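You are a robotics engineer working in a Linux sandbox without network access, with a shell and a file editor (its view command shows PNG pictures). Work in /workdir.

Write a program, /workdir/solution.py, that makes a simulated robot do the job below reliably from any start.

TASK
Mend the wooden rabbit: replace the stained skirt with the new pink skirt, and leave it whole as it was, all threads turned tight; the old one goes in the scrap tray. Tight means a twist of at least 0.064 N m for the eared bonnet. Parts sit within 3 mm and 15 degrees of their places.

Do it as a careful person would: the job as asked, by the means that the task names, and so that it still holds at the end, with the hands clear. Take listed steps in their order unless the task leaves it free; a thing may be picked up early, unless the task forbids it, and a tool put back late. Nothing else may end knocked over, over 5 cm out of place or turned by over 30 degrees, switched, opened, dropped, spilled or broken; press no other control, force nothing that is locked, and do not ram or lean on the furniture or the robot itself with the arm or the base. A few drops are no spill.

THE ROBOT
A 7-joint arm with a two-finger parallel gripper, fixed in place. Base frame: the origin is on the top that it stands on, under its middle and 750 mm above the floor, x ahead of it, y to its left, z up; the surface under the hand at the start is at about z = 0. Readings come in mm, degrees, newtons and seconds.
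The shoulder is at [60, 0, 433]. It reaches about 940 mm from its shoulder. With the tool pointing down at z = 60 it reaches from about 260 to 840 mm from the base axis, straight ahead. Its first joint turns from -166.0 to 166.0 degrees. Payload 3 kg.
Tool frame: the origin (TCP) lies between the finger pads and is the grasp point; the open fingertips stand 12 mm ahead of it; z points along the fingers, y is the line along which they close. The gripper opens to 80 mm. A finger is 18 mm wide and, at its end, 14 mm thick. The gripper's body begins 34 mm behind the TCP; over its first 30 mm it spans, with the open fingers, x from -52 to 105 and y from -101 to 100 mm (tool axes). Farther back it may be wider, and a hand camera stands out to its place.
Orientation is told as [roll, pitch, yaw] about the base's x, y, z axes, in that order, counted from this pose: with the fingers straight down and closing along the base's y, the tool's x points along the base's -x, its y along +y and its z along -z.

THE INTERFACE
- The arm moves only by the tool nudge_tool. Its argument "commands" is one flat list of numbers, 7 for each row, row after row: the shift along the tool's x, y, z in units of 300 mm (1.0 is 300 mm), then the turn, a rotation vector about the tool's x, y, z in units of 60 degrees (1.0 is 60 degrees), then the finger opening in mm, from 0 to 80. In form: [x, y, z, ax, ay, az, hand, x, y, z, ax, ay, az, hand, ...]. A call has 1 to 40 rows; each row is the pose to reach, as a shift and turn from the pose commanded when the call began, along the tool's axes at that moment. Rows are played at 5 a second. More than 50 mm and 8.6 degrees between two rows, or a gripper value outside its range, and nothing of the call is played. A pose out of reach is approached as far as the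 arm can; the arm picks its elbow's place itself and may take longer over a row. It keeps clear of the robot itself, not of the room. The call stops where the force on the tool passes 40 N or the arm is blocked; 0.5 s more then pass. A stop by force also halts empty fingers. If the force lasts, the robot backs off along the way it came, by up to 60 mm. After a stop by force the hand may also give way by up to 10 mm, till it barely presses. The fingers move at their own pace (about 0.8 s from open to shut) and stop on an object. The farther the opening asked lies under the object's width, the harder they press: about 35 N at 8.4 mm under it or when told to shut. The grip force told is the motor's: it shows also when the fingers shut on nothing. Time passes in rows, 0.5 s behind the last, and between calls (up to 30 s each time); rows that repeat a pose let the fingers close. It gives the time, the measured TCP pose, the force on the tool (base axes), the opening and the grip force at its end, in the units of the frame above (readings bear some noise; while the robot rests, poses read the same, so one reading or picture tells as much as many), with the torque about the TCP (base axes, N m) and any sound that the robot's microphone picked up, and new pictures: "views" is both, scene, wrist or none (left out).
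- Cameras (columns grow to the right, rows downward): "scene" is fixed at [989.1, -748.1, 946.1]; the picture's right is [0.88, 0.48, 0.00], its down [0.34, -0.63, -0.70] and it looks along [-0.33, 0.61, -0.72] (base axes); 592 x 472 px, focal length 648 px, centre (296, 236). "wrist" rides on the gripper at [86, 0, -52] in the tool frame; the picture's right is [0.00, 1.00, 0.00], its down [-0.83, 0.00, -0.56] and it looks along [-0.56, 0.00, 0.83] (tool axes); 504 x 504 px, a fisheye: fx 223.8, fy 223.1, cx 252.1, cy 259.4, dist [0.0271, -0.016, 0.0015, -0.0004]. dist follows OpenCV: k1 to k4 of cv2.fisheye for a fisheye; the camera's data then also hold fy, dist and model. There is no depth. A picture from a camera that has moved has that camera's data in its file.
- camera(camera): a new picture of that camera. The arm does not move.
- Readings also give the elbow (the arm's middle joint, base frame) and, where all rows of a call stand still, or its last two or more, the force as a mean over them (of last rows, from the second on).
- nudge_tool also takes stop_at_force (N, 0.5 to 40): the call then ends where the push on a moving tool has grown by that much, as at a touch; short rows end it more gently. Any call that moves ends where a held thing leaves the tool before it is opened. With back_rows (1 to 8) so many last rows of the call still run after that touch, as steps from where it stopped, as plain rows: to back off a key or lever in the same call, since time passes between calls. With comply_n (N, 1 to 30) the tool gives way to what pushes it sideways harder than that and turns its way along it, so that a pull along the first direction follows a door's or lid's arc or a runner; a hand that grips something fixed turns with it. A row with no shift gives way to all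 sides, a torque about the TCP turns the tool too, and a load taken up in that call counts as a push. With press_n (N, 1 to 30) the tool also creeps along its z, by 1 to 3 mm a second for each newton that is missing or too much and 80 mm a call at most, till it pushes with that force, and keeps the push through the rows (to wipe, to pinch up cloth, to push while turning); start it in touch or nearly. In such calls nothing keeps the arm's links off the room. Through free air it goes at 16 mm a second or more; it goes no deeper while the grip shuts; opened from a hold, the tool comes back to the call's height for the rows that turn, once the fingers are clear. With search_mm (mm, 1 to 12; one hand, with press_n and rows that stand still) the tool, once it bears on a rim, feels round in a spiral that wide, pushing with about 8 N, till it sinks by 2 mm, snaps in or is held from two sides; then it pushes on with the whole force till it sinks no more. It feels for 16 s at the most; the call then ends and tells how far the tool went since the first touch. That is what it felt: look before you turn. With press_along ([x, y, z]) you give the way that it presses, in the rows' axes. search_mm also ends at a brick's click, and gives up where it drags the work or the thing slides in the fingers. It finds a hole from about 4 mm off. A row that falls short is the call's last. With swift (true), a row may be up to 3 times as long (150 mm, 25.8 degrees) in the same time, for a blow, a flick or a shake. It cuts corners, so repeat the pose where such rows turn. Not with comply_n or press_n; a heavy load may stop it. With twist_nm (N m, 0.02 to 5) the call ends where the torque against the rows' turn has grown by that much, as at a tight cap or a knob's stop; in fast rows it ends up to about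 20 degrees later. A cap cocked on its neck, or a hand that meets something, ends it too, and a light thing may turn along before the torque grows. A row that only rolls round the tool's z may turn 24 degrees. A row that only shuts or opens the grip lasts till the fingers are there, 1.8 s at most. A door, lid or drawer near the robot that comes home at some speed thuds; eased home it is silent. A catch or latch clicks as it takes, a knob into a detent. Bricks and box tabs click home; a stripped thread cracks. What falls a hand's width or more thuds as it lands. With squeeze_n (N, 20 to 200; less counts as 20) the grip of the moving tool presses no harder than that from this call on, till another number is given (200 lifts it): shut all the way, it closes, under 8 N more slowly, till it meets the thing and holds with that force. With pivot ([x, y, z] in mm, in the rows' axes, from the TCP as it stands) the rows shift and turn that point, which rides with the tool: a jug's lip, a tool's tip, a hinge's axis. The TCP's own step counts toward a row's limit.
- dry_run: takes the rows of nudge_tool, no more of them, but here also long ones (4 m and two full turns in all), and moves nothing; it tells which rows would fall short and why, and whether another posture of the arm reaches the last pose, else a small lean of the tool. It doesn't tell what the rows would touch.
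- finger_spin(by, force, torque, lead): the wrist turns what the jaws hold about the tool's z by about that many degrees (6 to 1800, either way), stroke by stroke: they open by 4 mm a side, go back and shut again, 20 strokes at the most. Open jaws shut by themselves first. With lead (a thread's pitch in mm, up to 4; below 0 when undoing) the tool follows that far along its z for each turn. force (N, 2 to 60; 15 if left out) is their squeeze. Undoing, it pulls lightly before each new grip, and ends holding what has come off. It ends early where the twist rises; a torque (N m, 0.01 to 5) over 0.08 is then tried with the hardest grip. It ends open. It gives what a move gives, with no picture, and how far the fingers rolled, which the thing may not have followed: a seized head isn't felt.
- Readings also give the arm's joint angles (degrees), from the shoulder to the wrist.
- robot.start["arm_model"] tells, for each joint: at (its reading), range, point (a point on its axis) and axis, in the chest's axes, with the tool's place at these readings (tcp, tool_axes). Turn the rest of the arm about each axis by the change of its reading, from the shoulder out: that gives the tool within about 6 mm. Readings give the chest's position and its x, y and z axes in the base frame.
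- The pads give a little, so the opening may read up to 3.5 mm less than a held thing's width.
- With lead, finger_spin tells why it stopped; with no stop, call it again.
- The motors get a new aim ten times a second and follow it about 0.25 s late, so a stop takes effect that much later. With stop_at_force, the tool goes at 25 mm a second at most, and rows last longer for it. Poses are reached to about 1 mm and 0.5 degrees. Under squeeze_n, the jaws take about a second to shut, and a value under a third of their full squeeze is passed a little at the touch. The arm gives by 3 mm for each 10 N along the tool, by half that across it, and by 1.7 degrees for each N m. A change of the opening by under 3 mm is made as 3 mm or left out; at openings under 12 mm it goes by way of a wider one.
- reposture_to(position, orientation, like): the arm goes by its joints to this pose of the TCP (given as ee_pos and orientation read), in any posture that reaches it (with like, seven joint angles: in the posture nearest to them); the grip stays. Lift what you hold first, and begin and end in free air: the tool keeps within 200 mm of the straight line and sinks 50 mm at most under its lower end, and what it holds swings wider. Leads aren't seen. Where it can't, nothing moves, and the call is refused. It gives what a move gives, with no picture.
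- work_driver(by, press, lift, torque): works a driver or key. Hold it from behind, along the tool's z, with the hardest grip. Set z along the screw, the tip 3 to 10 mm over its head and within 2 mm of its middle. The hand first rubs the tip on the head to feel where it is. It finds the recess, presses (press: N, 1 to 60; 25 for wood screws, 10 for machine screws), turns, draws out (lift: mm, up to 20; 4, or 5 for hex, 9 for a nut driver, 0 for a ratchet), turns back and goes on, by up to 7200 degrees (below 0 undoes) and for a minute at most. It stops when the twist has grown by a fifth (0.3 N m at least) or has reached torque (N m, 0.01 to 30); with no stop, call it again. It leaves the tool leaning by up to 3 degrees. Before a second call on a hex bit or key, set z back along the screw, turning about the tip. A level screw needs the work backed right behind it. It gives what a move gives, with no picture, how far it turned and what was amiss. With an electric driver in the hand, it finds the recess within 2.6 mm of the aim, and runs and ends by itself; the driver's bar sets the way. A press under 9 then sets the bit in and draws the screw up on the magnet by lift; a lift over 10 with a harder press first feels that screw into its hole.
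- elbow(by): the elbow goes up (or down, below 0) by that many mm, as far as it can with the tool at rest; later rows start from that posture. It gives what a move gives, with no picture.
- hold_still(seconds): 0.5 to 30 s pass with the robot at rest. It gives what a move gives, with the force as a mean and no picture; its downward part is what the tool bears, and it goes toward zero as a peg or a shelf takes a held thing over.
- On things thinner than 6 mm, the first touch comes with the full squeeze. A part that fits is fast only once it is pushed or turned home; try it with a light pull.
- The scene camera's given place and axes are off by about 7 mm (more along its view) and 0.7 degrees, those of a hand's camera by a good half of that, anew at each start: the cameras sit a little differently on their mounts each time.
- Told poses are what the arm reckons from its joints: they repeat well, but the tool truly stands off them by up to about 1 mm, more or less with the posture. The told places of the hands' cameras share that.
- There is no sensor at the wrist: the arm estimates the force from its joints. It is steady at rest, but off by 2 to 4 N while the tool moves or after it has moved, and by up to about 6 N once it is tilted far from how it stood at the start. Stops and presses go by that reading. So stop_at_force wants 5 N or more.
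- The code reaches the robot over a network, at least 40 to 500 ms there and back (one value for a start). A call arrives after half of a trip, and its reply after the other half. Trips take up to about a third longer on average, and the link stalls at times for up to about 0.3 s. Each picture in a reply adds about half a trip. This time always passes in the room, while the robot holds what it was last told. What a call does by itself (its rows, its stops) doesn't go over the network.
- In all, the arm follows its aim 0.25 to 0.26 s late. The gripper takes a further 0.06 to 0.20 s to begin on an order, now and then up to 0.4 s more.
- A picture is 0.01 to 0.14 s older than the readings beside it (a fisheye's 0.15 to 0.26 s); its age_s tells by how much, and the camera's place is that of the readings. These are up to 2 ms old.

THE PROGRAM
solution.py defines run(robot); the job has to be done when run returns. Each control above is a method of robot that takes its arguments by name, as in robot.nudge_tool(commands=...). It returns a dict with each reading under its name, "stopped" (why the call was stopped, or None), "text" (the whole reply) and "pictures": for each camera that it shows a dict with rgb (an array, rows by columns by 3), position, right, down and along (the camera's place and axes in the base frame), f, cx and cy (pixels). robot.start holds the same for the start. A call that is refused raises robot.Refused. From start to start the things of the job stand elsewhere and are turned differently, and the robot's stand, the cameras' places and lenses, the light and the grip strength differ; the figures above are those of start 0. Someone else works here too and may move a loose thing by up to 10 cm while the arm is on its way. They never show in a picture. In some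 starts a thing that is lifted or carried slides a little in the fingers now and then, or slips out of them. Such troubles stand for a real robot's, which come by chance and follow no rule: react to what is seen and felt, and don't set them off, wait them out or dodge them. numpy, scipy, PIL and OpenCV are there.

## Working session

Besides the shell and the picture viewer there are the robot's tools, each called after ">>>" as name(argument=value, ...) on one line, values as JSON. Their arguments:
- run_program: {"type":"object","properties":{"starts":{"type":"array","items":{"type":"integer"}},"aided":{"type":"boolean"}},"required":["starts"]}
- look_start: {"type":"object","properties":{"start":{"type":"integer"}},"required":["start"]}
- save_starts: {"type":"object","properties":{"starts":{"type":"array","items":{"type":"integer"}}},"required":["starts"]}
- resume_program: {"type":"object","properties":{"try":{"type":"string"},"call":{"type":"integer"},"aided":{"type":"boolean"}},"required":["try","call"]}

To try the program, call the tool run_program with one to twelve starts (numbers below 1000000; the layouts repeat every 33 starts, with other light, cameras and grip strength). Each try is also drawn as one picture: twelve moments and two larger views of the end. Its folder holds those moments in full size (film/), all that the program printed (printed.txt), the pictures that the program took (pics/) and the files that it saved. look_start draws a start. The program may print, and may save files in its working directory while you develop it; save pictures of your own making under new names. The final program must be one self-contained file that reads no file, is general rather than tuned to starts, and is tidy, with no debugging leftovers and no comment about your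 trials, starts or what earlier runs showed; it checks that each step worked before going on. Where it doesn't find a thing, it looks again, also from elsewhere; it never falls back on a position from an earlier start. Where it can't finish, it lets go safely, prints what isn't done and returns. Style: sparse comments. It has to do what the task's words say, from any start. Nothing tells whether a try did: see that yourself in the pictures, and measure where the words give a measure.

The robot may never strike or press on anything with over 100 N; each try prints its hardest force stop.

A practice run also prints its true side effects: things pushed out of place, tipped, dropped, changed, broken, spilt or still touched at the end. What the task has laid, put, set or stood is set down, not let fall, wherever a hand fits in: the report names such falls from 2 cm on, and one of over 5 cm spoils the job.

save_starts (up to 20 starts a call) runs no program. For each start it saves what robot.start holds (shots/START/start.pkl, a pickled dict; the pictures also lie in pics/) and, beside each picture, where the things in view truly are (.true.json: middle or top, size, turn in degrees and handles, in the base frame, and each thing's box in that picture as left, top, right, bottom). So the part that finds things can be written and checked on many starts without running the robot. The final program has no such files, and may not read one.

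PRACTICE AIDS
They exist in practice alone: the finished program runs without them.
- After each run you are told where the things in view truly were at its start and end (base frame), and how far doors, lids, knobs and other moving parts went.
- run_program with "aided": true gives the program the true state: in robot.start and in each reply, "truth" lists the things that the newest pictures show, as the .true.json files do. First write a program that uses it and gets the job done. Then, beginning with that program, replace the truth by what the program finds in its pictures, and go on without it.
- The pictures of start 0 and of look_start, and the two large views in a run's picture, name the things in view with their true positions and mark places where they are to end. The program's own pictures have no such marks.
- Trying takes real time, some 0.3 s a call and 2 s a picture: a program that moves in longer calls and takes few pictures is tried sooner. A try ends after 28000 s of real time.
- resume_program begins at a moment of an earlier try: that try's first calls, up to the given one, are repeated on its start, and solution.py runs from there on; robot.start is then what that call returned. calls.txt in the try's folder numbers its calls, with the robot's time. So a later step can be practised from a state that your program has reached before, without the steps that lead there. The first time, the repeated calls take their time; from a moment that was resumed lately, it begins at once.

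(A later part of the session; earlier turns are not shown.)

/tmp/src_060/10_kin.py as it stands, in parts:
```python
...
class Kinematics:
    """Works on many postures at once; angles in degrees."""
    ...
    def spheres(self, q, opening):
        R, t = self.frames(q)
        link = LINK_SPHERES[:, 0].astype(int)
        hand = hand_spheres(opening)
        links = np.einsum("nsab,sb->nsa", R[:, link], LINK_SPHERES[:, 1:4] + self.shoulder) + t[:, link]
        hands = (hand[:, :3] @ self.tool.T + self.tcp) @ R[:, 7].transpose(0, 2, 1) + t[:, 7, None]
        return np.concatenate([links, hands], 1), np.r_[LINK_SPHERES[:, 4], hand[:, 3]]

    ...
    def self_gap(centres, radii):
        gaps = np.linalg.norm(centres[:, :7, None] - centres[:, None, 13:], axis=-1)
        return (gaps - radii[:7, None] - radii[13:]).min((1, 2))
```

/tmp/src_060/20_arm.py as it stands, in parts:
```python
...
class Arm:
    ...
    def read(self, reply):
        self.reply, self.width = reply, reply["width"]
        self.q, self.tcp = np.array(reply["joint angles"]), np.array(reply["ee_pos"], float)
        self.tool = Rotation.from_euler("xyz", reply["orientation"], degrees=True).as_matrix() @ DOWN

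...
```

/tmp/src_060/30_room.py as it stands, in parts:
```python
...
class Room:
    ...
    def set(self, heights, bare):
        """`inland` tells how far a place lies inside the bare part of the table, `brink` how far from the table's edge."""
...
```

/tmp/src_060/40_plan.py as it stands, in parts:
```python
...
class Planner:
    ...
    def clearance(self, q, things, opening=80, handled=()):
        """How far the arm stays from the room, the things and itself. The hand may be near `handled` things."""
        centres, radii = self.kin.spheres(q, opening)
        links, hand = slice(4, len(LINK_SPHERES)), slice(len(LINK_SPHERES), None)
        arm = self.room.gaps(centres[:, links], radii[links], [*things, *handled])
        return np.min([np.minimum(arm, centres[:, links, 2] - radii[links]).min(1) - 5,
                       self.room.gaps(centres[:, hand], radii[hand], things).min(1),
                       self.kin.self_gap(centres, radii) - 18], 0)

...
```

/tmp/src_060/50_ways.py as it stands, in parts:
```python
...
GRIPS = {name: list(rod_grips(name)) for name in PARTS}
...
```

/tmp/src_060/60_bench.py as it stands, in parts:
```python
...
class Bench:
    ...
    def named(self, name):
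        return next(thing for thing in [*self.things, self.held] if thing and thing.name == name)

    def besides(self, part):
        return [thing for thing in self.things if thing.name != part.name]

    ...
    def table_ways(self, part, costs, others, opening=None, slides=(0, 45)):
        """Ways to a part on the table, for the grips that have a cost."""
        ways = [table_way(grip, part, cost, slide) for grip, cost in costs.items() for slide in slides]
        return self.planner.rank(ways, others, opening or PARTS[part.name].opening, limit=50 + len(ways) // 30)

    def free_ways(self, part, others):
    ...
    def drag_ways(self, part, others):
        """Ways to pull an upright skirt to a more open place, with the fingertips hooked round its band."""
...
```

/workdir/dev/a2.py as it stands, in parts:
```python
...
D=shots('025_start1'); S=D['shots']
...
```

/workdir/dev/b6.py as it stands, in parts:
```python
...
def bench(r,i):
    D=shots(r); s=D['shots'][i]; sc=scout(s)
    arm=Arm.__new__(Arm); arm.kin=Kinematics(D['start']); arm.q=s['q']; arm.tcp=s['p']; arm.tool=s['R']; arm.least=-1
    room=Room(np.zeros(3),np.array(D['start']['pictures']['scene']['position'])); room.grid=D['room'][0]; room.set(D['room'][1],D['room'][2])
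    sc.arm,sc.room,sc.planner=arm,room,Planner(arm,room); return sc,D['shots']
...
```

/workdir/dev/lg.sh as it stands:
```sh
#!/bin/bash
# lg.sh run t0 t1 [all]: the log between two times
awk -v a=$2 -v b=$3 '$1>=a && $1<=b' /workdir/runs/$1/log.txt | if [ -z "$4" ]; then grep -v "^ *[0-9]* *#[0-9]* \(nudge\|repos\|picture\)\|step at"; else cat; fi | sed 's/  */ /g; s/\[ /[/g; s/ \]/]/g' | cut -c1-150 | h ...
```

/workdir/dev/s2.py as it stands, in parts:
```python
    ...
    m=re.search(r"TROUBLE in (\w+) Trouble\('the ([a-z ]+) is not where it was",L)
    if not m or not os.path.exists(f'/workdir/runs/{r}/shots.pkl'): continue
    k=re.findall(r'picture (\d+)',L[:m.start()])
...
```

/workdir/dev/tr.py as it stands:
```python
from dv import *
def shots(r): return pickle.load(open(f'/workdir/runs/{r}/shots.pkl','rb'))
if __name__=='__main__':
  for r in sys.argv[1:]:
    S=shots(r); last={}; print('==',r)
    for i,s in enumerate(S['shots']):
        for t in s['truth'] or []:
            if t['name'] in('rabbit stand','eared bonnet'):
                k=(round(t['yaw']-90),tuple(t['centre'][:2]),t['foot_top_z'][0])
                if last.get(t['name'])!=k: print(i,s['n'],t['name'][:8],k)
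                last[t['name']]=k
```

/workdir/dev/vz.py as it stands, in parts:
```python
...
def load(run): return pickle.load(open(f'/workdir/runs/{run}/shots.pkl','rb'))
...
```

```bash
cd /workdir; python - <<'E'
import json,glob
import numpy as np, cv2
ims=[]
for n in (293,299,303,315):
    j=json.load(open(f'runs/060_start241/pics/{n:03d}_wrist.json')); print(n,{k:j[k] for k in j if k in('position','along','right','time_s')})
    ims.append(cv2.imread(f'runs/060_start241/pics/{n:03d}_wrist.png'))
cv2.imwrite('view/a241.png',np.vstack([np.hstack(ims[:2]),np.hstack(ims[2:])]))
E
N=40 dev/lg.sh 051_start142 611 720 all; echo; N=30 dev/lg.sh 047_start109 586 620 all
```

```text
293 {'position': [549.1, 21.2, 242.2], 'right': [0.8077, -0.5895, 0.0052], 'along': [0.0116, 0.007, -0.9999]}
299 {'position': [183.1, 50.2, 249.5], 'right': [-0.1143, 0.978, 0.1741], 'along': [-0.3936, 0.1164, -0.9118]}
303 {'position': [183.1, 50.3, 184.0], 'right': [-0.1139, 0.978, 0.1748], 'along': [-0.3939, 0.1171, -0.9116]}
315 {'position': [267.1, 122.3, 428.3], 'right': [-0.4969, 0.8678, -0.0023], 'along': [-0.011, -0.0089, -0.9999]}
 611 #275 picture 41
 611 locate 1.39 0s stained skirt at [519 -22 4] err [-0.9 0.4 0.] f -176 df 3 tilt 0/0
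 611 step at call 275
 611 FETCH pink skirt cpu 93
 621 #276 repos 0 [417.6, 76.7, 140.4] F [0.2, 1.1, -0.7] Tz 0.22 w 62.8 [1 17 1 149 64 41 44] 
 623 #277 repos 0 [176.5, 69.3, 150.5] F [0.0, 0.5, -1.5] Tz -0.19 w 62.8 [28 15 -11 164 19 59 -2] 
 623 went way 0 of 33 cost 8.5 heading 180 dip 33 dq [-1 0 1 0 0 0 0]
 625 #278 nudge 1 [176.5, 69.2, 150.2] F [-0.4, 0.2, -1.3] Tz -0.2 w 69.7 [28 15 -11 164 19 59 -2] 
 626 #280 picture 42
 626 locate 1.53 0s pink skirt at [171 69 0] err [-0.9 -0.2 0.] f -194 df -156 tilt 0/0
 628 #281 nudge 1 [176.5, 69.1, 150.1] F [0.0, 0.2, -1.3] Tz -0.23 w 69.7 [28 15 -11 164 19 59 -2] 
 631 #282 nudge 15 f7 [175.6, 68.9, 78.7] F [-2.1, 0.3, -0.6] Tz -0.19 w 69.7 [26 32 -6 158 26 49 -8] 
 633 #284 picture 43
 633 locate 1.46 0s pink skirt at [171 69 0] err [-0.9 0.4 0.] f -194 df -156 tilt 0/0
 634 #285 nudge 1 [175.7, 68.8, 78.8] F [-1.8, 0.3, -0.5] Tz -0.19 w 69.7 [26 32 -6 158 26 49 -8] 
 637 #286 nudge 11 f7 [176.2, 69.3, 26.7] F [-1.7, 1.2, -2.1] Tz -0.09 w 69.7 [25 44 -4 151 29 44 -12] 
 638 #287 nudge 2 f5 [175.9, 69.3, 24.0] F [-1.7, 0.8, -2.5] Tz -0.09 w 69.7 [24 44 -4 151 29 44 -12] 
 640 #288 nudge 1 [176.1, 69.4, 24.0] F [-1.5, 1.1, -2.2] Tz -0.05 w 54.5 [24 44 -4 151 29 44 -12] 
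 644 #289 nudge 12 f7 [175.7, 69.4, 79.6] F [-0.2, 1.0, -1.9] Tz -0.2 w 54.5 [26 32 -6 158 26 50 -8] 
 646 #290 nudge 8 [176.2, 69.2, 149.4] F [0.0, 0.3, -2.5] Tz -0.17 w 54.5 [28 15 -10 164 19 59 -2] 
 646 step at call 290
 646 PARK held pink skirt cpu 97
 648 #292 picture 44
 648 check_grip 1.46 3s pink skirt at [172 69 126] err [-0.6 0.2 1.8] f -194 df -156 tilt 3/2
 657 #293 nudge 19 [285.5, 74.1, 189.5] F [-1.3, 0.5, -1.7] Tz -0.07 w 54.5 [15 16 -17 151 34 76 2] 
 658 #294 repos 0 [284.5, 75.4, 189.3] F [-0.9, 0.6, -1.8] Tz 0.02 w 54.5 [18 16 -20 151 35 76 1] 
 663 #295 nudge 23 [412.9, 19.9, 264.3] F [-2.2, 2.5, -1.2] Tz -0.22 w 54.5 [5 16 -26 138 50 92 5] 
 664 #296 repos 0 [412.6, 20.4, 264.1] F [-1.5, 2.6, -1.2] Tz -0.15 w 54.5 [8 16 -29 138 50 93 5] 
 670 #297 nudge 23 [406.3, -100.7, 150.2] F [0.3, 0.9, -1.5] Tz 0.16 w 54.5 [0 33 -35 136 61 83 5] 
 671 #298 repos 0 [407.3, -100.6, 150.7] F [0.4, 0.8, -1.1] Tz 0.18 w 54.5 [4 35 -38 135 63 85 4] 
 671 went way 0 of 588 cost 5.0 heading 90 dip 31 dq [0 0 0 0 0 0 0]
 672 #300 picture 45
 672 check_grip 1.33 0s pink skirt at [407 -96 126] err [-0.1 0.4 -0.4] f 76 df -156 tilt 0/0
 674 #301 nudge 1 [407.3, -100.4, 149.3] F [0.4, 1.2, -1.1] Tz 0.17 w 54.5 [4 35 -38 135 63 85 5] 
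 679 #302 nudge 23 f7 [406.7, -99.5, 34.5] F [0.3, 1.4, -1.0] Tz 0.25 w 54.5 [-2 54 -29 125 72 82 -3] 
 682 #303 nudge 20 f5 [406.9, -100.2, 23.8] F [-0.6, 1.3, -0.6] Tz 0.01 w 54.5 [-3 55 -28 124 72 82 -3] stopped in row 10: FSTOP
 683 #304 nudge 1 [406.9, -100.1, 24.9] F [-0.4, 1.4, -1.6] Tz 0.01 w 54.5 [-3 55 -28 124 72 82 -3] 
 684 #305 nudge 1 [406.8, -100.1, 24.8] F [-0.7, 1.5, -1.4] Tz -0.01 w 76.6 [-3 55 -28 124 72 82 -3] 
 688 #306 nudge 12 f7 [406.4, -100.5, 80.1] F [-0.8, 0.4, -1.2] Tz -0.11 w 76.6 [-1 46 -32 130 68 83 0] 
 689 #307 nudge 3 [406.3, -100.4, 149.9] F [-0.7, 0.8, -1.1] Tz -0.03 w 76.6 [4 34 -38 136 62 84 5] 

 586 #305 picture 53
 586 lying 1.33 3s stained skirt at [531 -15 4] err [0.6 -1.5 0.] f -176 df 179 tilt 0/0
 586 step at call 305
 586 FETCH pink skirt cpu 64
 593 #306 repos 0 [300.9, -7.4, 249.0] F [2.4, -0.6, -0.9] Tz -0.13 w 65.6 [-16 -14 24 163 -8 63 -50] 
 595 #307 repos 0 [173.1, 69.3, 149.8] F [3.6, -0.8, -0.1] Tz -0.24 w 65.6 [27 15 -8 164 17 59 -2] 
 595 went way 0 of 5 cost 8.0 heading -177 dip 33 dq [-1 0 1 0 0 0 0]
 596 #308 nudge 1 [173.2, 69.3, 149.8] F [3.6, -1.1, -0.3] Tz -0.29 w 75.5 [27 15 -8 164 17 59 -2] 
 598 #310 picture 54
 598 locate 1.58 0s pink skirt at [173 68 0] err [0.6 -0.6 0.] f -194 df -169 tilt 0/0
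 599 #311 nudge 1 [172.4, 68.1, 149.5] F [3.4, -1.5, -0.3] Tz -0.15 w 75.5 [27 15 -8 164 17 59 -2] 
 603 #312 nudge 15 f7 [172.3, 68.3, 76.1] F [3.4, -0.8, -0.3] Tz -0.04 w 75.5 [25 33 -4 158 23 48 -7] 
 604 #314 picture 55
 604 locate 1.52 0s pink skirt at [172 68 0] err [0.4 -0.5 0.] f -194 df -169 tilt 0/0
 605 #315 nudge 1 [172.2, 68.2, 76.2] F [3.4, -0.7, -0.2] Tz -0.03 w 75.5 [25 33 -4 158 23 48 -7] 
 608 #316 nudge 11 f7 [172.5, 68.6, 24.2] F [3.3, -1.4, 0.4] Tz -0.22 w 75.5 [23 44 -2 152 25 43 -9] 
 609 #317 nudge 2 f5 [172.3, 68.5, 21.0] F [3.6, -0.9, 0.2] Tz -0.08 w 75.5 [23 45 -2 151 25 42 -9] 
 611 #318 nudge 1 [172.4, 68.5, 21.0] F [3.6, -0.8, 0.3] Tz -0.08 w 54.7 [23 45 -2 151 25 42 -9] 
 614 #319 nudge 12 f7 [172.0, 68.6, 80.4] F [3.1, -0.2, -1.4] Tz -0.21 w 54.7 [24 32 -4 158 22 48 -7] 
 616 #320 nudge 7 [172.2, 68.0, 150.5] F [4.4, -1.1, -0.9] Tz -0.28 w 54.7 [25 14 -7 164 17 59 -1] 
 616 step at call 320
 616 PUT_ON held pink skirt cpu 65
 617 #322 picture 56
 617 check_grip 1.50 0s pink skirt at [174 68 128] err [1.2 -0.5 2.3] f -194 df -168 tilt 6/5
```

View /workdir/view/a241.png

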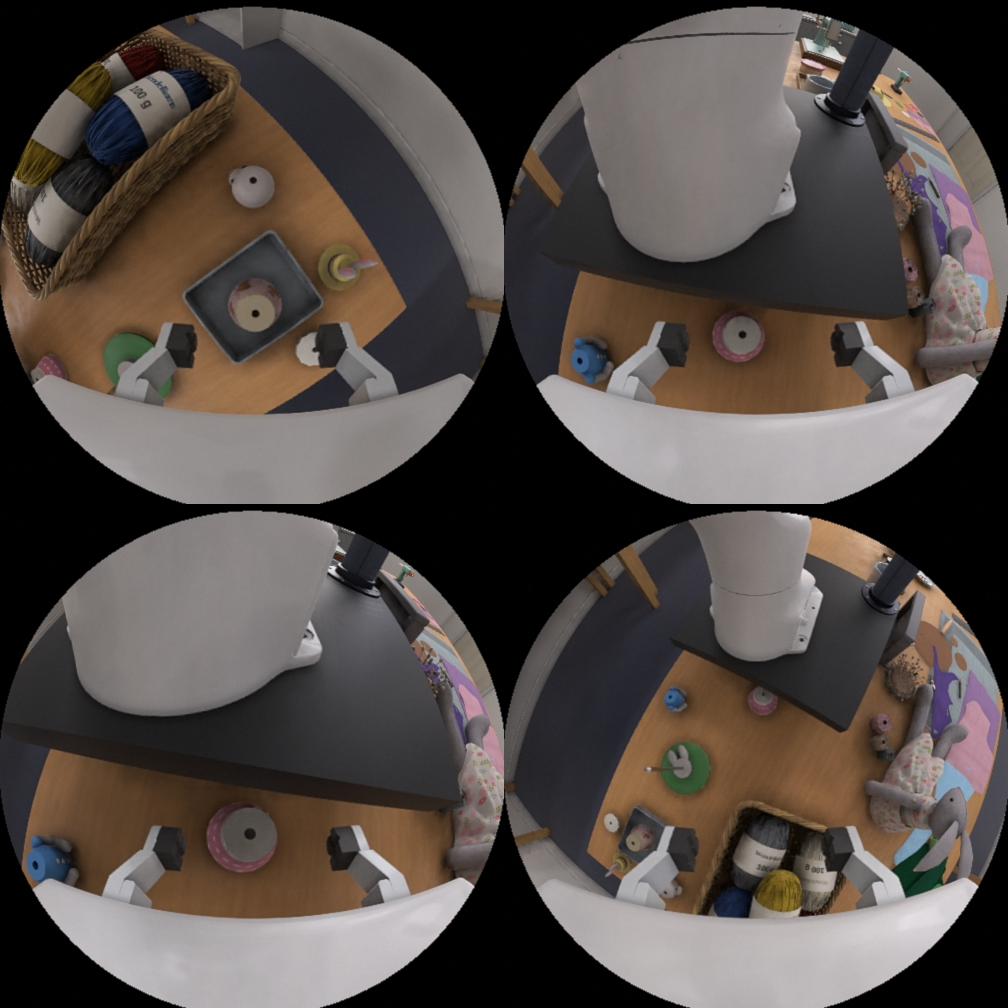

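```bash
cd /workdir; cat dev/map.py | head -60; cat /tmp/ev.py; grep -n "def self_gap" -A22 src/10_kin.py; grep -n REFUSED runs/*/log.txt | cut -c1-330 | tail -12; grep -c REFUSED runs/*/log.txt | grep -v ":0"
```

```text
from b6 import *
def draw(r,i,px=560,q=None,half=450):
    sc,S=bench(r,i); room=sc.room; c=room.grid[100,100]
    H=room.heights; im=np.zeros(H.shape+(3,),np.uint8); im[:]=(60,60,60); im[room.inland>0]=(90,140,190)
    im[H>0]=np.clip(np.dstack([H*0+40,H*0+40,100+H*0.6])[H>0],0,255)
    k=px/H.shape[0]; im=cv2.resize(im,(px,px),interpolation=cv2.INTER_NEAREST)
    P=lambda p:(int(((p[1]-room.grid[0,0,1])/5+.5)*k),int(((p[0]-room.grid[0,0,0])/5+.5)*k))
    for t in sc.things:
        cv2.circle(im,P(t.middle),int(t.radius/5*k),(255,255,255),1); cv2.putText(im,t.name[:4],P(t.middle),0,0.35,(255,255,0),1)
    for t in S[i]['truth'] or []:
        if 'centre' in t: cv2.circle(im,P(t['centre']),2,(0,255,0),-1)
    cv2.circle(im,P((0,0)),int(125/5*k),(200,200,200),1)
    if q is not None:
        C,R=sc.arm.kin.spheres(np.array([q],float),76)
        for c,rad in zip(C[0],R):
            if c[2]-rad<130: cv2.circle(im,P(c),int(rad/5*k),(0,255,255),1)
    return im[::-1,::-1].copy()
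if __name__=='__main__':
    out(np.hstack([draw('034_start8',55,q=[40,34,-34,139,70,58,0])]),'m')
import sys; sys.path.insert(0,'/workdir/dev')
from map import *
import glob,os
done=set()
for r in sorted(glob.glob('/workdir/runs/0[45]*_start*'))[::-1]:
    r=os.path.basename(r); lay=int(r.split('start')[1])%33
    if lay in done: continue
    try: sc,S=bench(r,12)
    except Exception as e: continue
    if len(sc.stack)<6 or len(sc.loose)<2: continue
    done.add(lay); line=[]
    info=lambda W:'%4.1f'%W[0].cost if W else 'none'
    line.append('pink '+info(sc.pink_steps()[0]))
    for name in ('stained skirt','pink skirt','bodice','collar','head'):
        line.append(name[:4]+' '+info(sc.rod_ways(sc.named(name))))
    line.append('bonn '+'/'.join(info(sc.rod_ways(sc.named('bonnet'),[g])) for g in GRIPS['bonnet']))
    line.append('tray '+info(sc.tray_ways(sc.named('stained skirt'),GRIPS['stained skirt'][0])))
    print('%2d'%lay,'  '.join(line),sc.stand.p[:2].round(),flush=True)
101:    def self_gap(centres, radii):
102-        gaps = np.linalg.norm(centres[:, :7, None] - centres[:, None, 13:], axis=-1)
103-        return (gaps - radii[:7, None] - radii[13:]).min((1, 2))
runs/059_start261/log.txt:1318: 1899     #1183 REFUSED reposture_to it found no way there; nothing moved [ 112.   12. -148.  170. -146.  -17.  -58.] [ 113.   12. -148.  170. -148.  -17.  -55.]
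runs/059_start261/log.txt:1320: 1900     #1185 REFUSED reposture_to it found no way there; nothing moved [ 110.   12. -146.  170. -147.  -17.  -57.] [ 113.   12. -148.  170. -148.  -17.  -55.]
runs/059_start261/log.txt:1322: 1900     #1187 REFUSED reposture_to it found no way there; nothing moved [ 112.   12. -148.  170. -146.  -17.  -58.] [ 113.   12. -148.  170. -148.  -17.  -55.]
runs/059_start261/log.txt:1324: 1901     #1189 REFUSED reposture_to it found no way there; nothing moved [ 110.   12. -146.  170. -147.  -17.  -56.] [ 113.   12. -148.  170. -148.  -17.  -55.]
runs/059_start261/log.txt:1326: 1902     #1191 REFUSED reposture_to it found no way there; nothing moved [ 110.   12. -146.  170. -147.  -17.  -57.] [ 113.   12. -148.  170. -148.  -17.  -55.]
runs/059_start261/log.txt:1328: 1903     #1193 REFUSED reposture_to it found no way there; nothing moved [ 110.   12. -147.  170. -147.  -18.  -57.] [ 113.   12. -148.  170. -148.  -17.  -55.]
runs/059_start261/log.txt:1330: 1904     #1195 REFUSED reposture_to it found no way there; nothing moved [ 110.   13. -146.  170. -147.  -17.  -57.] [ 113.   12. -148.  170. -148.  -17.  -55.]
runs/059_start261/log.txt:1332: 1905     #1197 REFUSED reposture_to it found no way there; nothing moved [ 111.   12. -148.  170. -146.  -17.  -58.] [ 113.   12. -148.  170. -148.  -17.  -55.]
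runs/059_start261/log.txt:1334: 1906     #1199 REFUSED reposture_to it found no way there; nothing moved [ 111.   12. -148.  170. -146.  -17.  -58.] [ 113.   12. -148.  170. -148.  -17.  -55.]
runs/059_start261/log.txt:1336: 1906     #1201 REFUSED reposture_to it found no way there; nothing moved [ 110.   13. -146.  170. -147.  -17.  -57.] [ 113.   12. -148.  170. -148.  -17.  -55.]
runs/059_start261/log.txt:1338: 1907     #1203 REFUSED reposture_to it found no way there; nothing moved [ 111.   12. -148.  170. -146.  -17.  -58.] [ 113.   12. -148.  170. -148.  -17.  -55.]
runs/059_start294/log.txt:531:  879     #452 REFUSED reposture_to it found no way there; nothing moved [ 21.   6. -36. 162. -79.  -1. -43.] [  47.   18.  -58.  148. -127.  -14.   14.]
runs/022_start2/log.txt:50
runs/022_start5/log.txt:21
runs/030_start7/log.txt:6
runs/034_start15/log.txt:15
runs/034_start16/log.txt:2
runs/034_start18/log.txt:1
runs/034_start30/log.txt:1
runs/034_start8/log.txt:1
runs/035_start10/log.txt:42
runs/035_start15/log.txt:13
runs/035_start18/log.txt:21
runs/039_start63/log.txt:1
runs/041_start11/log.txt:1
runs/041_start96/log.txt:2
runs/042_start129/log.txt:1
runs/047_start107/log.txt:1
runs/051_start142/log.txt:1
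runs/053_start206/log.txt:2
runs/059_start228/log.txt:27
runs/059_start261/log.txt:159
runs/059_start294/log.txt:1
```

>>> save_starts(starts=[241])

```text
shots/241: start.pkl, pics/000_scene.true.json, pics/000_wrist.true.json
```

```bash
cd /workdir; cat dev/b6.py | head -40; cat dev/sol.py | head; sed -n 1,104p src/10_kin.py
```

```text
from a2 import *
def bench(r,i):
    D=shots(r); s=D['shots'][i]; sc=scout(s)
    arm=Arm.__new__(Arm); arm.kin=Kinematics(D['start']); arm.q=s['q']; arm.tcp=s['p']; arm.tool=s['R']; arm.least=-1
    room=Room(np.zeros(3),np.array(D['start']['pictures']['scene']['position'])); room.grid=D['room'][0]; room.set(D['room'][1],D['room'][2])
    sc.arm,sc.room,sc.planner=arm,room,Planner(arm,room); return sc,D['shots']
if __name__=='__main__':
  for r,idx in (('025_start1',(20,21,22)),('032_start7',(32,33,34))):
    sc,S=bench(r,idx[-1]); V=[mview(S[i],S[i]['mount'],S[i]['cast']) for i in idx]
    rough=sc.named('head'); t0=time.time(); s,h=sc.lying(V,rough); print(s,h.middle,h.tilt,time.time()-t0)
    c=sc.room.cells(h.middle); print(sc.room.heights[c[0]-8:c[0]+9:2,c[1]-8:c[1]+13:2].astype(int))
    t0=time.time(); W=sc.free_ways(h,sc.besides(h)); print(len(W),time.time()-t0,[(round(w.cost,1),round(w.choice[0].cost,1),round(bearing(ahead(w.R[0]))),round(np.degrees(np.arctan2(-w.R[0][2,2],w.R[0][2,0])))) for w in W[:4]])
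"""Mend the wooden rabbit: take it apart, swap the stained skirt for the pink one, rebuild it."""
import copy
from contextlib import suppress
from dataclasses import dataclass, replace
from itertools import product

import cv2
import numpy as np
from scipy import ndimage
from scipy.spatial.transform import Rotation


# ---------------------------------------------------------------- the arm's shape and reach

# Spheres (joints before it, x, y, z, radius) with the arm straight up, from the shoulder.
LINK_SPHERES = np.array([
    (0, -30, 0, -270, 122), (0, 0, 0, -170, 70), (1, 0, -30, -80, 65), (1, 0, -65, 0, 65),
    (2, 0, 65, 0, 65), (2, 0, 25, 90, 65), (2, 0, 0, 170, 62), (3, 20, 15, 240, 62),
    (3, 82, 55, 316, 58), (4, 82, -55, 316, 58), (4, 20, -15, 390, 60), (5, 0, 0, 470, 60),
    (5, 0, 40, 530, 50), (5, 0, 75, 590, 38), (5, 0, 80, 640, 42), (5, 0, 80, 700, 52),
    (6, 0, 0, 700, 54), (6, -45, 0, 700, 52), (6, -88, 0, 660, 50), (6, -88, 0, 715, 50),
    (7, -88, 0, 775, 47)], float)
PALM_SPHERES = np.array(
    [(x, y, z, r) for y in np.linspace(-82, 82, 7) for x, z, r in ((0, -54, 24), (-5, -88, 27))]
    + [(-41, 0, -57, 17), (-41, 0, -76, 17), (93, 0, -63, 21), (60, 0, -82, 12),
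       (-14, -66, -116, 24), (14, -66, -116, 24)], float)
WRIST_SPHERES = np.array([(0, 0, -140, 47), (0, 0, -200, 50), (0, 0, -255, 50)], float)


def hand_spheres(opening):
    half = opening / 2
    fingers = [(0, s * (half + y), z, r) for s in (-1, 1) for y, z, r in ((7, 3, 11), (9, -11, 12), (15, -25, 13))]
    return np.vstack([PALM_SPHERES, fingers])


class Kinematics:
    """Works on many postures at once; angles in degrees."""

    def __init__(self, start):
        model = start["arm_model"]
        axes, origin = np.array(start["chest axes"]).T, np.array(start["chest position"])
        self.limits = np.array(model["range"])
        self.points = np.array(model["point"]) @ axes.T + origin
        self.axes = unit(np.array(model["axis"]) @ axes.T)
        self.tcp, self.tool = axes @ model["tcp"] + origin, axes @ np.array(model["tool_axes"]).T
        tcp, tool, points, axes = self.forward(-np.array([model["at"]]))
        self.tcp, self.tool, self.points, self.axes = tcp[0], tool[0], points[0], axes[0]
        self.shoulder = self.points[1]

    def frames(self, q):
        R, t = [np.tile(np.eye(3), (len(q), 1, 1))], [np.zeros((len(q), 3))]
        for axis, point, angle in zip(self.axes, self.points, np.radians(q).T):
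            K = np.cross(np.eye(3), axis)
            Q = np.eye(3) + np.sin(angle)[:, None, None] * K + (1 - np.cos(angle))[:, None, None] * (K @ K)
            R.append(R[-1] @ Q)
            t.append(t[-1] + (R[-2] - R[-1]) @ point)
        return np.stack(R, 1), np.stack(t, 1)

    def forward(self, q):
        R, t = self.frames(q)
        points = np.einsum("njab,jb->nja", R[:, :7], self.points) + t[:, :7]
        axes = np.einsum("njab,jb->nja", R[:, :7], self.axes)
        return R[:, 7] @ self.tcp + t[:, 7], R[:, 7] @ self.tool, points, axes

    def margin(self, q):
        return np.minimum(q - self.limits[:, 0], self.limits[:, 1] - q).min(-1)

    def inverse(self, p, R, q, steps=12, settle=0):
        """Postures near q that reach the poses; the first `settle` steps also seek the middle of the ranges."""
        q = np.array(q, float)
        low, high = self.limits.T
        for i in range(settle + steps + 1):
            tcp, tool, points, axes = self.forward(q)
            miss = np.hstack([(p - tcp) / 300, np.radians(rotvec(R @ tool.transpose(0, 2, 1)))])
            if i == settle + steps:
                return q, np.linalg.norm(miss, axis=1) < 0.004
            J = np.concatenate([np.cross(axes, tcp[:, None] - points) / 300, axes], 2)
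            Jt = J.transpose(0, 2, 1)
            away = 1.2 * (np.exp((low - q) / 4) - np.exp((q - high) / 4)) * (i < settle + steps - 3)
            if i < settle:
                away = 0.6 * (np.exp((low - q) / 18) - np.exp((q - high) / 18))
                away[:, 2] -= q[:, 2] / 900
            rest = miss[..., None] - Jt @ away[..., None]
            step = (J @ np.linalg.solve(Jt @ J + 5e-4 * np.eye(6), rest))[..., 0] + away
            step *= np.minimum(1, 0.4 / np.maximum(np.abs(step).max(1, keepdims=True), 1e-9))
            q += np.degrees(step)
            if i < settle / 2:
                q[:, 6] = wrap(q[:, 6] - self.limits[6].mean()) + self.limits[6].mean()
                q[:, :6] = np.clip(q[:, :6], low[:6], high[:6])
            else:
                q = np.clip(q, low, high)

    def seeds(self, p):
        """A few first guesses for each place: elbow above, swung to either side, and wrist flipped."""
        shapes = np.array([(0, 30, 0, 120, 0, 45, 0), (-25, 50, 15, 110, 90, 70, 25), (25, 50, -15, 110, -90, 70, -25),
                           (-60, 50, 50, 150, 60, 100, -60), (60, 50, -50, 150, -60, 100, -30),
                           (-45, 15, 55, 150, 150, -20, -45), (45, 15, -55, 150, -150, -20, -45)], float)
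        q = np.tile(shapes, (len(p), 1, 1))
        q[..., 0] += bearing((p - self.shoulder).T)[:, None]
        return np.clip(q, *self.limits.T)

    def spheres(self, q, opening):
        R, t = self.frames(q)
        link = LINK_SPHERES[:, 0].astype(int)
        hand = hand_spheres(opening)
        links = np.einsum("nsab,sb->nsa", R[:, link], LINK_SPHERES[:, 1:4] + self.shoulder) + t[:, link]
        hands = (hand[:, :3] @ self.tool.T + self.tcp) @ R[:, 7].transpose(0, 2, 1) + t[:, 7, None]
        return np.concatenate([links, hands], 1), np.r_[LINK_SPHERES[:, 4], hand[:, 3]]

    @staticmethod
    def self_gap(centres, radii):
        gaps = np.linalg.norm(centres[:, :7, None] - centres[:, None, 13:], axis=-1)
        return (gaps - radii[:7, None] - radii[13:]).min((1, 2))
```

```bash
cd /workdir; cat src/30_room.py; cat runs/060_start239/printed.txt; sed -n 1,400p runs/060_start239/calls.txt | awk '{print $4}' | sort | uniq -c; grep -n -i refus runs/060_start2*/calls.txt | head -40
```

```text
# ---------------------------------------------------------------- what stands about

CELL, LAYER, CLUTTER, CEILING = 5, 4, 285, 480


def plain_ground(view):
    """Masks of the bare table, and of the table and the floor: large even areas, wooden or dark."""
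    light = view.tone[..., 2]
    grain = cv2.GaussianBlur((light - cv2.GaussianBlur(light, (0, 0), 2)) ** 2, (0, 0), 1.2)
    wood = np.linalg.norm(cv2.blur(view.tone[..., :2], (3, 3)) - TONES[TABLE][:2], axis=-1) < 0.14
    masks = []
    for kind, least in ((wood, 300), (~wood & (light < -0.3), 4000)):
        areas, _ = ndimage.label(ndimage.binary_opening(kind & (grain < 0.03 ** 2) & (view.open > 0), iterations=2))
        large = (areas > 0) & (np.bincount(areas.ravel())[areas] > least)
        masks.append(ndimage.binary_dilation(large, iterations=2))
    return np.float32(masks[0]), np.float32(masks[0] | masks[1])


def stereo_heights(views, grid):
    """For each pixel of each view, the height at which the other views agree with it; huge if at none."""
    size, window = (2 * len(grid),) * 2, (9, 9)
    pixels = np.dstack(np.indices(views[0].open.shape)[::-1])[1::3, 1::3]
    slopes = [rays[..., :2] / np.maximum(-rays[..., 2:], 0.05) for rays in (view.rays(pixels) for view in views)]
    bests, heights = (np.full((len(views), *pixels.shape[:2]), value, np.float32) for value in (0.5, 1000))
    for z in range(0, CLUTTER, 5):
        maps = [cv2.resize(view.project(grid + z * UP), size) for view in views]
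        seen = [cv2.blur(lookup(view.open, m), window) > 0.99 for view, m in zip(views, maps)]
        detail = [lookup(view.tone[..., 2], m) for view, m in zip(views, maps)]
        detail = [d - cv2.blur(d, window) for d in detail]
        detail = [d * s / np.sqrt(cv2.blur(d * d, window) + 0.02 ** 2) for d, s in zip(detail, seen)]
        for view, mine, slope, best, height in zip(views, detail, slopes, bests, heights):
            agree = np.sort([cv2.blur(mine * other, window) for other in detail if other is not mine], 0)[-2:].mean(0)
            places = view.origin[:2] + slope * (view.origin[2] - z) - grid[0, 0, :2]
            score = cv2.blur(lookup(agree, places[..., ::-1] * 2 / CELL + 0.5), (3, 3))
            height[score > best] = z
            best[:] = np.maximum(best, score)
    heights = ndimage.grey_opening(ndimage.median_filter(heights, (1, 3, 3)), (1, 5, 5))
    return [cv2.resize(h, views[0].open.shape, interpolation=cv2.INTER_NEAREST) for h in heights]


class Room:
    """A height map round the rabbit. What has not been seen counts as tall clutter."""

    def __init__(self, centre, lens):
        self.grid, self.lens = square(500, CELL) + at(centre, 0), lens
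        self.set(np.full(self.grid.shape[:2], CLUTTER), np.zeros(self.grid.shape[:2], bool))

    def chart(self, views, things):
        """Lowers the map wherever the views see through to something farther; the things are left out."""
        levels = np.arange(10, CLUTTER, 10)
        under = np.min([thing.footprint(self.grid) for thing in things], 0) < 14
        slab = under_slab(self.grid, 15)
        votes, sights = np.zeros((2, len(levels), *under.shape))
        wood = under.copy()
        for view, surface in zip(views, stereo_heights(views, self.grid)):
            table, ground = plain_ground(view)
            wood |= view.sample(table, self.grid)[0] > 0.5
            for i, z in enumerate(levels):
                pixels = view.project(self.grid + z * UP)
                seen = lookup(view.open, pixels) > 0.99
                sights[i] += seen
                votes[i] += seen * (2 * lookup(ground, pixels) + (lookup(surface, pixels, cv2.INTER_NEAREST) < z))
        heights, standing = np.zeros(under.shape), np.ones_like(under)
        for z, solid, sure in zip(levels, (votes < 1.9) & ~under & ~slab, sights >= 3):
            standing = ndimage.binary_opening(solid & ndimage.binary_dilation(standing), np.ones((2, 2)))
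            standing = ndimage.binary_dilation(standing, iterations=4, mask=solid & sure)
            heights[standing] = z + 5
        self.set(heights, wood & (heights == 0) & ~slab)

    def set(self, heights, bare):
        """`inland` tells how far a place lies inside the bare part of the table, `brink` how far from the table's edge."""
        self.brink = ndimage.distance_transform_edt(bare | (heights > 0)) * CELL
        self.inland = (ndimage.distance_transform_edt(bare) - ndimage.distance_transform_edt(~bare)) * CELL
        heights[[0, -1]] = heights[:, [0, -1]] = CLUTTER
        self.heights, self.spaces = heights, np.full((*heights.shape, CEILING // LAYER), np.inf, np.float32)
        for level in range(15, CLUTTER + 1, 10):
            beside = cv2.distanceTransform(np.uint8(heights <= level - 5), cv2.DIST_L2, 5)[..., None] * CELL
            over = np.maximum(np.arange(LAYER / 2, CEILING, LAYER, dtype=np.float32) - level, 0)
            np.minimum(self.spaces, np.sqrt(beside ** 2 + over ** 2), out=self.spaces)

    def cells(self, points):
        index = np.rint((points[..., :2] - self.grid[0, 0, :2]) / CELL).astype(int)
        return tuple(np.moveaxis(np.clip(index, 0, len(self.grid) - 1), -1, 0))

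    def gaps(self, centres, radii, things):
        """How far each sphere stays from everything but the table itself. The map is rough, so a gap to it counts less."""
        layers = np.clip(centres[..., 2], 0, CEILING - 1).astype(int) // LAYER
        gaps = [0.6 * self.spaces[(*self.cells(centres), layers)] + 0.4 * radii,
                np.linalg.norm(np.maximum(np.abs(centres - SLAB[0]) - SLAB[1], 0), axis=-1),
                np.hypot(np.linalg.norm(centres[..., :2], axis=-1) - FOOT, np.maximum(centres[..., 2] - SLAB[0][2], 0)),
                np.linalg.norm(centres[..., :2] - MAST[0], axis=-1) - MAST[1],
                np.linalg.norm(centres - self.lens, axis=-1) - 70]
        return np.min(gaps + [thing.distance(centres) for thing in things], 0) - radii
Setback: the arm finds no clear way.
Setback: the bonnet is not where it was.
     60 camera
     60 hold_still
    214 nudge_tool
     66 reposture_to
```

```bash
cd /workdir/dev; cat a2.py | head -12; cat > t1.py <<'E'
from map import *
import glob,re,pickle
rows=[]
for f in sorted(glob.glob('/workdir/runs/0[345]*_start*/log.txt')):
    r=f.split('/')[-2]
    try: D=pickle.load(open(f.replace('log.txt','shots.pkl'),'rb'))
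    except Exception: continue
    kin=Kinematics(D['start']); del D
    acc=[];ref=[]; seen=set()
    for l in open(f):
        m=re.findall(r'\[([-\d. ]+)\]',l)
        if 'REFUSED reposture' in l and len(m)>=2:
            a,b=(np.array(x.split(),float) for x in m[-2:])
            if len(a)==7==len(b) and tuple(b) not in seen: seen.add(tuple(b)); ref.append((a,b))
        elif ' repos ' in l and m:
            b=np.array(m[-1].split(),float)
            if len(b)==7: acc.append(b)
    def info(q):
        C,R=kin.spheres(np.array(q),76); G=np.linalg.norm(C[:,:7,None]-C[:,None,13:],axis=-1)-R[:7,None]-R[13:]
        k=G.reshape(len(q),-1).argmin(1); return G.min((1,2)),k//G.shape[2],k%G.shape[2]+13
    if acc:
        for q,g,i,j in zip(acc,*info(acc)): rows.append((r,1,g,i,j,q,None))
    if ref:
        for (a,b),g,i,j in zip(ref,*info([b for a,b in ref])): rows.append((r,0,g,i,j,b,a))
pickle.dump(rows,open('/tmp/rows.pkl','wb'))
print(len(rows))
print('accepted, small gaps')
for x in sorted([x for x in rows if x[1]],key=lambda x:x[2])[:45]: print(x[0],'%.0f'%x[2],x[3],x[4],x[5].astype(int))
print('refused')
last=None
for x in [x for x in rows if not x[1]]:
    if last==(x[0],round(x[2]/4)): continue
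    last=(x[0],round(x[2]/4)); print(x[0],'%.0f'%x[2],x[3],x[4],x[5].astype(int),'from',x[6].astype(int))
E
timeout 550 python t1.py 2>&1 | head -130
```

```text
from tr import *
from types import SimpleNamespace as NS
D=shots('025_start1'); S=D['shots']
def th(t):
    x=Thing(t[0],t[1]); x.R=t[2]; return x
def scout(s):
    sc=Scout.__new__(Scout); sc.stack=[th(t) for t in s['stack']]; sc.loose=[th(t) for t in s['loose']]
    sc.arm=NS(tcp=s['p'],tool=s['R'],width=s['width']); sc.held=s['held'] and th(s['held']); sc.grip=s['grip'] and Grip(*s['grip'])
    if sc.held:
        sc.held.R=s['R']@sc.grip.R.T; sc.held.p=s['p']-sc.held.R@sc.grip.p
    return sc
if __name__=='__main__':
14257
accepted, small gaps
035_start10 1 0 33 [-26  27  41 161 144 -12  80]
035_start18 7 0 21 [  52   25  -50  161 -133   -5 -132]
035_start10 8 0 44 [-25  27  49 161 150 -21  61]
035_start10 9 0 44 [  30   22  -25  162 -142  -22  -25]
035_start18 11 0 33 [-80  36  61 156 151 -17  97]
059_start294 11 4 18 [-126   13  117  166  149  -22   26]
047_start109 12 0 41 [ 27  15  -8 164  17  59  -2]
035_start10 12 0 41 [ 21  15  -5 164  14  59  -1]
051_start142 12 0 41 [ 28  15 -11 164  19  59  -2]
041_start10 12 0 41 [ 30  15 -11 164  19  59  -3]
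035_start10 13 0 41 [ 25  15  -9 164  16  59  -2]
035_start15 13 0 33 [ 36   7   1 170 152  -2  81]
035_start15 13 0 33 [  9   5  24 170 156  -6  73]
035_start10 14 0 41 [ -7  16  20 164   5  58   6]
035_start18 14 0 33 [ 16  14   4 166 -54  54   0]
035_start18 14 0 21 [  68   27  -52  158 -142  -15  -98]
035_start18 14 0 21 [  8  20   8 164 122  -6  23]
035_start15 15 0 35 [  3   5  37 170 152  -7  67]
034_start10 15 0 41 [  0  15  15 164   9  58   4]
035_start15 15 4 19 [-43   0 112 168 131 -32  50]
035_start18 15 0 33 [-57  28  42 159 144 -11  74]
035_start18 16 0 33 [-72  29  44 155 146 -13  94]
035_start18 16 0 33 [-71  29  42 154 151 -14  87]
034_start13 16 0 41 [-10  32 -63 153  28 100 -23]
035_start15 16 0 35 [ 42   7   7 170 144  -3  70]
040_start15 16 0 35 [  30    9  -25  170 -138   -6  -37]
035_start18 17 0 44 [-24  20  31 161 -34  68  20]
047_start112 17 0 22 [-105   66   65  156  131  -19  -65]
035_start18 17 0 33 [-82  31  60 156 150 -17  99]
036_start10 18 0 41 [  0  15  14 164   9  57   5]
035_start18 18 0 33 [ -44   24   -8  159 -125  -15  -17]
042_start114 18 0 21 [ 65  17 -54 167  57  62  -7]
034_start15 18 0 21 [ 42  40 -35 158  81  69 -19]
059_start228 19 4 19 [-111   14  103  164  148  -26   32]
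047_start112 19 0 22 [-105   67   65  156  132  -18  -68]
035_start15 19 4 18 [-10   5  56 168 150  -9  70]
035_start18 19 0 33 [  2  14  17 166 -56  52   0]
041_start13 19 0 22 [-104   67   65  156  132  -18  -67]
036_start15 20 0 41 [ 67  12 -55 170  47  54  -7]
039_start15 20 0 41 [ 67  12 -55 170  47  54  -7]
059_start294 20 4 19 [-101   10  104  164  148  -24   37]
035_start18 21 0 33 [-74  30  45 154 146 -14  93]
032_start7 21 1 18 [-75  33  56 167 158  47 -33]
035_start18 21 0 21 [  60   27  -50  159 -136  -15  -97]
035_start15 21 0 35 [ 16   6  25 169 152  -6  74]
refused
030_start7 52 0 33 [-16  17  24 153 154 -13 108] from [-48 -15  64 157 126  17  26]
030_start7 164 4 16 [-100  -30  100  150   54   38  -57] from [-40  20  55 158 113 -10 -27]
030_start7 143 4 16 [-70  -5  77 154  84  14 -42] from [-40  20  55 158 113 -10 -27]
030_start7 52 0 37 [ -28   24   57  159  113  -21 -103] from [ -56  -15   83  154  100   14 -136]
030_start7 176 4 16 [-12  11  23 156  63   4  23] from [-16  19  45 157 124 -16  68]
034_start15 9 0 21 [ 47  45 -32 158  90  71 -21] from [ 46  22 -26 140 116  51  32]
034_start15 18 0 21 [ 10  36  -4 158  79  48 -19] from [ 45  33 -28 149 103  60   6]
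034_start15 18 0 21 [  4  36   0 158  77  45 -18] from [ 17  35  -9 156  84  50 -13]
034_start15 12 0 21 [ -2  36   5 159  75  42 -18] from [  3  22   5 153  74  48 -15]
034_start16 -7 0 19 [  78   43  -22  162 -117   40   36] from [ 38  32 -20 115 -58  65   5]
034_start18 97 5 13 [   5    3  -11  158  -89  -16 -143] from [ -57    8   55  147 -135  -10  -95]
034_start30 89 3 13 [  55   15  -65  152 -126  -14   19] from [ 32   1 -46 166 -76   0 -40]
035_start10 4 0 44 [-30  28  52 162 147 -21  65] from [-12  28  38 157 140 -17  63]
035_start10 10 0 35 [-20  27  48 161 147 -23  56] from [-20  28  43 159 146 -19  62]
035_start10 4 0 44 [-32  28  53 162 147 -21  66] from [-13  29  38 157 140 -18  64]
035_start10 11 0 35 [-22  27  48 161 147 -23  57] from [-20  28  43 159 146 -18  62]
035_start10 4 0 33 [-26  27  41 161 143 -12  80] from [-29   6  38 166 148 -19  85]
035_start15 45 4 19 [ -5  -9  61 161 159 -24  15] from [-60  11 125 167 127 -32  53]
035_start15 9 0 35 [ 35   7   3 171 151  -2  81] from [ 32   7   6 170 152  -3  79]
035_start18 13 0 33 [-12  16  30 165 -59  64   5] from [  1   7  24 166 -55  -4 -16]
035_start18 9 0 33 [  8  14  12 166 -55  59   2] from [ -7  14  27 166 -58  46  -1]
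035_start18 4 0 33 [ 31  14  -9 167 -51  55  -1] from [  2  14  17 166 -56  52   0]
035_start18 7 0 33 [ 45  15 -22 167 -47  53  -4] from [ 16  14   4 166 -54  54   0]
035_start18 16 0 21 [  81   28  -60  159 -137  -15 -109] from [  41   26  -42  160 -131  -14  -90]
039_start63 144 0 22 [ 14  11  10 160  87   4  58] from [-32  25  51 148 124 -13  11]
041_start11 95 3 19 [ -30  -14 -105  149 -156  -25  -60] from [-115    3  -26  154 -127  -33  -93]
041_start96 111 3 13 [  44   18  -57  148 -126  -15   31] from [ 19   4 -34 164 -69  -1 -33]
041_start96 201 5 18 [-21   7  23 143 119 -15 -59] from [ 76   7 -73 157  65  -5   1]
042_start129 118 3 13 [  44   18  -56  147 -128  -14   13] from [ 17   5 -33 162 -76   0 -48]
047_start107 79 4 16 [-128   25  108  166   75    0   14] from [-115   46   96  157  101  -22  -19]
051_start142 89 3 18 [  70   -7  -78  152 -148  -25   -1] from [ 107    5 -120  156 -127  -31  -25]
053_start206 43 3 14 [  69  -91  -20  166 -110  -13  -16] from [ 44 -42  -9 155 -48  22  -2]
059_start228 110 3 13 [  49   18  -59  148 -126  -15   20] from [ 24   5 -38 163 -75  -1 -40]
059_start228 16 3 19 [  85   12 -117  165 -150  -23  -50] from [  90    9 -119  164 -157  -22  -41]
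059_start261 90 3 13 [  75   20  -85  150 -119  -17  -51] from [ 65 -13 -77 162 -86  15 -98]
059_start261 11 3 19 [  86   12 -118  166 -150  -23  -51] from [  91   10 -121  164 -156  -22  -43]
059_start261 16 3 19 [  86   12 -118  165 -150  -23  -51] from [  91   10 -121  165 -156  -22  -44]
059_start261 11 3 18 [ 101   11 -136  168 -149  -19  -56] from [ 100   12 -135  168 -149  -20  -56]
059_start261 9 4 18 [-143   13  134  168  150  -19   28] from [-143   13  135  168  149  -19   30]
059_start261 13 3 18 [ 103   11 -138  168 -149  -19  -57] from [ 103   12 -139  168 -147  -19  -60]
059_start261 6 4 18 [-146   13  137  169  149  -18   30] from [-146   13  137  168  149  -18   31]
059_start261 16 3 18 [ 112   12 -148  169 -148  -17  -56] from [ 107   12 -144  170 -146  -18  -60]
059_start261 10 3 18 [ 113   12 -148  170 -148  -17  -55] from [ 107   13 -144  170 -144  -18  -61]
059_start294 111 3 13 [  47   18  -58  148 -127  -14   14] from [ 21   6 -36 162 -79  -1 -43]
```

```bash
cd /workdir; python - <<'E'
import re
p='src/10_kin.py'; s=open(p).read()
s=s.replace('''WRIST_SPHERES = np.array([(0, 0, -140, 47), (0, 0, -200, 50), (0, 0, -255, 50)], float)
''','''WRIST_SPHERES = np.array([(0, 0, -140, 47), (0, 0, -200, 50), (0, 0, -255, 50)], float)
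# How far the wrist and the hand have to stay from the first spheres: those of the base, then of the upper arm.
SELF_MARGINS = np.array([8, 8, 8, 18, 18, 18, 18])
''')
s=s.replace("return (gaps - radii[:7, None] - radii[13:]).min((1, 2))","return (gaps - (radii[:7] + SELF_MARGINS)[:, None] - radii[13:]).min((1, 2))")
open(p,'w').write(s)
p='src/40_plan.py'; s=open(p).read()
s=s.replace("self.kin.self_gap(centres, radii) - 18]","self.kin.self_gap(centres, radii)]")
open(p,'w').write(s)
E
grep -n self_gap src/*.py; head -12 dev/tr.py; cat dev/lib.py | head -20
cd dev; cat > t2.py <<'E'
from map import *
info=lambda W:'%4.1f(%d)'%(W[0].cost,len(W)) if W else 'none'
for r in ('051_start142','047_start109'):
    sc,S=bench(r,41 if '142' in r else 53); pink=sc.named('pink skirt'); sc.wanted=[]; sc.wrong=None
    if r.endswith('142'):
        import pickle; 
    for x,y in ((172,69),(171,68),(165,68),(160,67),(150,66),(140,66),(160,20),(160,120),(150,130),(175,0),(190,0),(200,0),(170,-60)):
        pink.p=np.array([x,y,0.]); o=sc.besides(pink)
        F=sc.free_ways(pink,o)
        g=F[0].choice[0] if F else None
        print(r,x,y,'fit',info(sc.table_ways(pink,dict.fromkeys(GRIPS[pink.name],0),o)),'free',info(F),g and ('open %d roll %.0f off %s'%(g.opening,np.degrees(np.arcsin(g.R[2,1])),g.p.round())),'drag',info(sc.drag_ways(pink,o)),flush=True)
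E
timeout 560 python t2.py
```

```text
src/10_kin.py:103:    def self_gap(centres, radii):
src/40_plan.py:45:                       self.kin.self_gap(centres, radii)], 0)
from dv import *
def shots(r): return pickle.load(open(f'/workdir/runs/{r}/shots.pkl','rb'))
if __name__=='__main__':
  for r in sys.argv[1:]:
    S=shots(r); last={}; print('==',r)
    for i,s in enumerate(S['shots']):
        for t in s['truth'] or []:
            if t['name'] in('rabbit stand','eared bonnet'):
                k=(round(t['yaw']-90),tuple(t['centre'][:2]),t['foot_top_z'][0])
                if last.get(t['name'])!=k: print(i,s['n'],t['name'][:8],k)
                last[t['name']]=k
import glob,pickle,json,time,sys
_src=''.join(open(f).read() for f in sorted(glob.glob('/workdir/src/*.py')))
open('/workdir/dev/sol.py','w').write(_src)
sys.path.insert(0,'/workdir/dev')
from sol import *
import sol
def start(s): return pickle.load(open(f'/workdir/shots/{s}/start.pkl','rb'))
def true0(s):
    T={}
    for c in ['scene','wrist']:
        for t in json.load(open(f'/workdir/shots/{s}/pics/000_{c}.true.json'))['things']: T.setdefault(t['name'],t)
    return T
051_start142 172 69 fit none free  8.7(38) open 70 roll 0 off [ 5. -1. 24.] drag none
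051_start142 171 68 fit none free  9.2(35) open 70 roll 0 off [ 5. -1. 24.] drag none
051_start142 165 68 fit none free 11.2(15) open 76 roll 10 off [13. -2. 29.] drag none
051_start142 160 67 fit none free 13.5(10) open 76 roll 10 off [13. -2. 29.] drag none
051_start142 150 66 fit none free none None drag none
051_start142 140 66 fit none free 18.1(4) open 76 roll -10 off [13. -2. 29.] drag none
051_start142 160 20 fit none free none None drag none
051_start142 160 120 fit none free 12.2(37) open 76 roll -8 off [ 4. -0. 25.] drag  8.8(160)
051_start142 150 130 fit none free 13.1(12) open 76 roll 8 off [ 4. -2. 25.] drag 18.4(84)
051_start142 175 0 fit none free 13.6(11) open 76 roll -10 off [13.  3. 29.] drag none
051_start142 190 0 fit none free  9.6(7) open 76 roll 0 off [ 1.  0. 21.] drag none
051_start142 200 0 fit none free  8.0(25) open 76 roll 0 off [ 0.  0. 22.] drag none
051_start142 170 -60 fit none free none None drag none
047_start109 172 69 fit  9.7(5) free  9.4(8) open 76 roll 0 off [ 1.  0. 21.] drag none
047_start109 171 68 fit 10.5(5) free  9.6(37) open 70 roll 0 off [ 5.  0. 24.] drag none
047_start109 165 68 fit none free 11.4(19) open 76 roll 10 off [13.  1. 29.] drag none
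047_start109 160 67 fit none free 13.9(9) open 76 roll 10 off [13.  1. 29.] drag none
047_start109 150 66 fit none free none None drag none
047_start109 140 66 fit none free 17.1(9) open 76 roll -10 off [13.  2. 29.] drag none
047_start109 160 20 fit none free none None drag none
047_start109 160 120 fit none free 13.2(40) open 76 roll -8 off [ 4.  1. 25.] drag  7.9(183)
047_start109 150 130 fit none free 13.8(17) open 76 roll 8 off [ 4. -1. 25.] drag 14.7(32)
047_start109 175 0 fit none free 13.6(10) open 76 roll -10 off [11.  6. 29.] drag none
047_start109 190 0 fit none free 11.8(30) open 76 roll 0 off [ 1. -0. 23.] drag none
047_start109 200 0 fit none free  7.6(44) open 76 roll 0 off [ 0. -0. 22.] drag none
047_start109 170 -60 fit none free none None drag none
```

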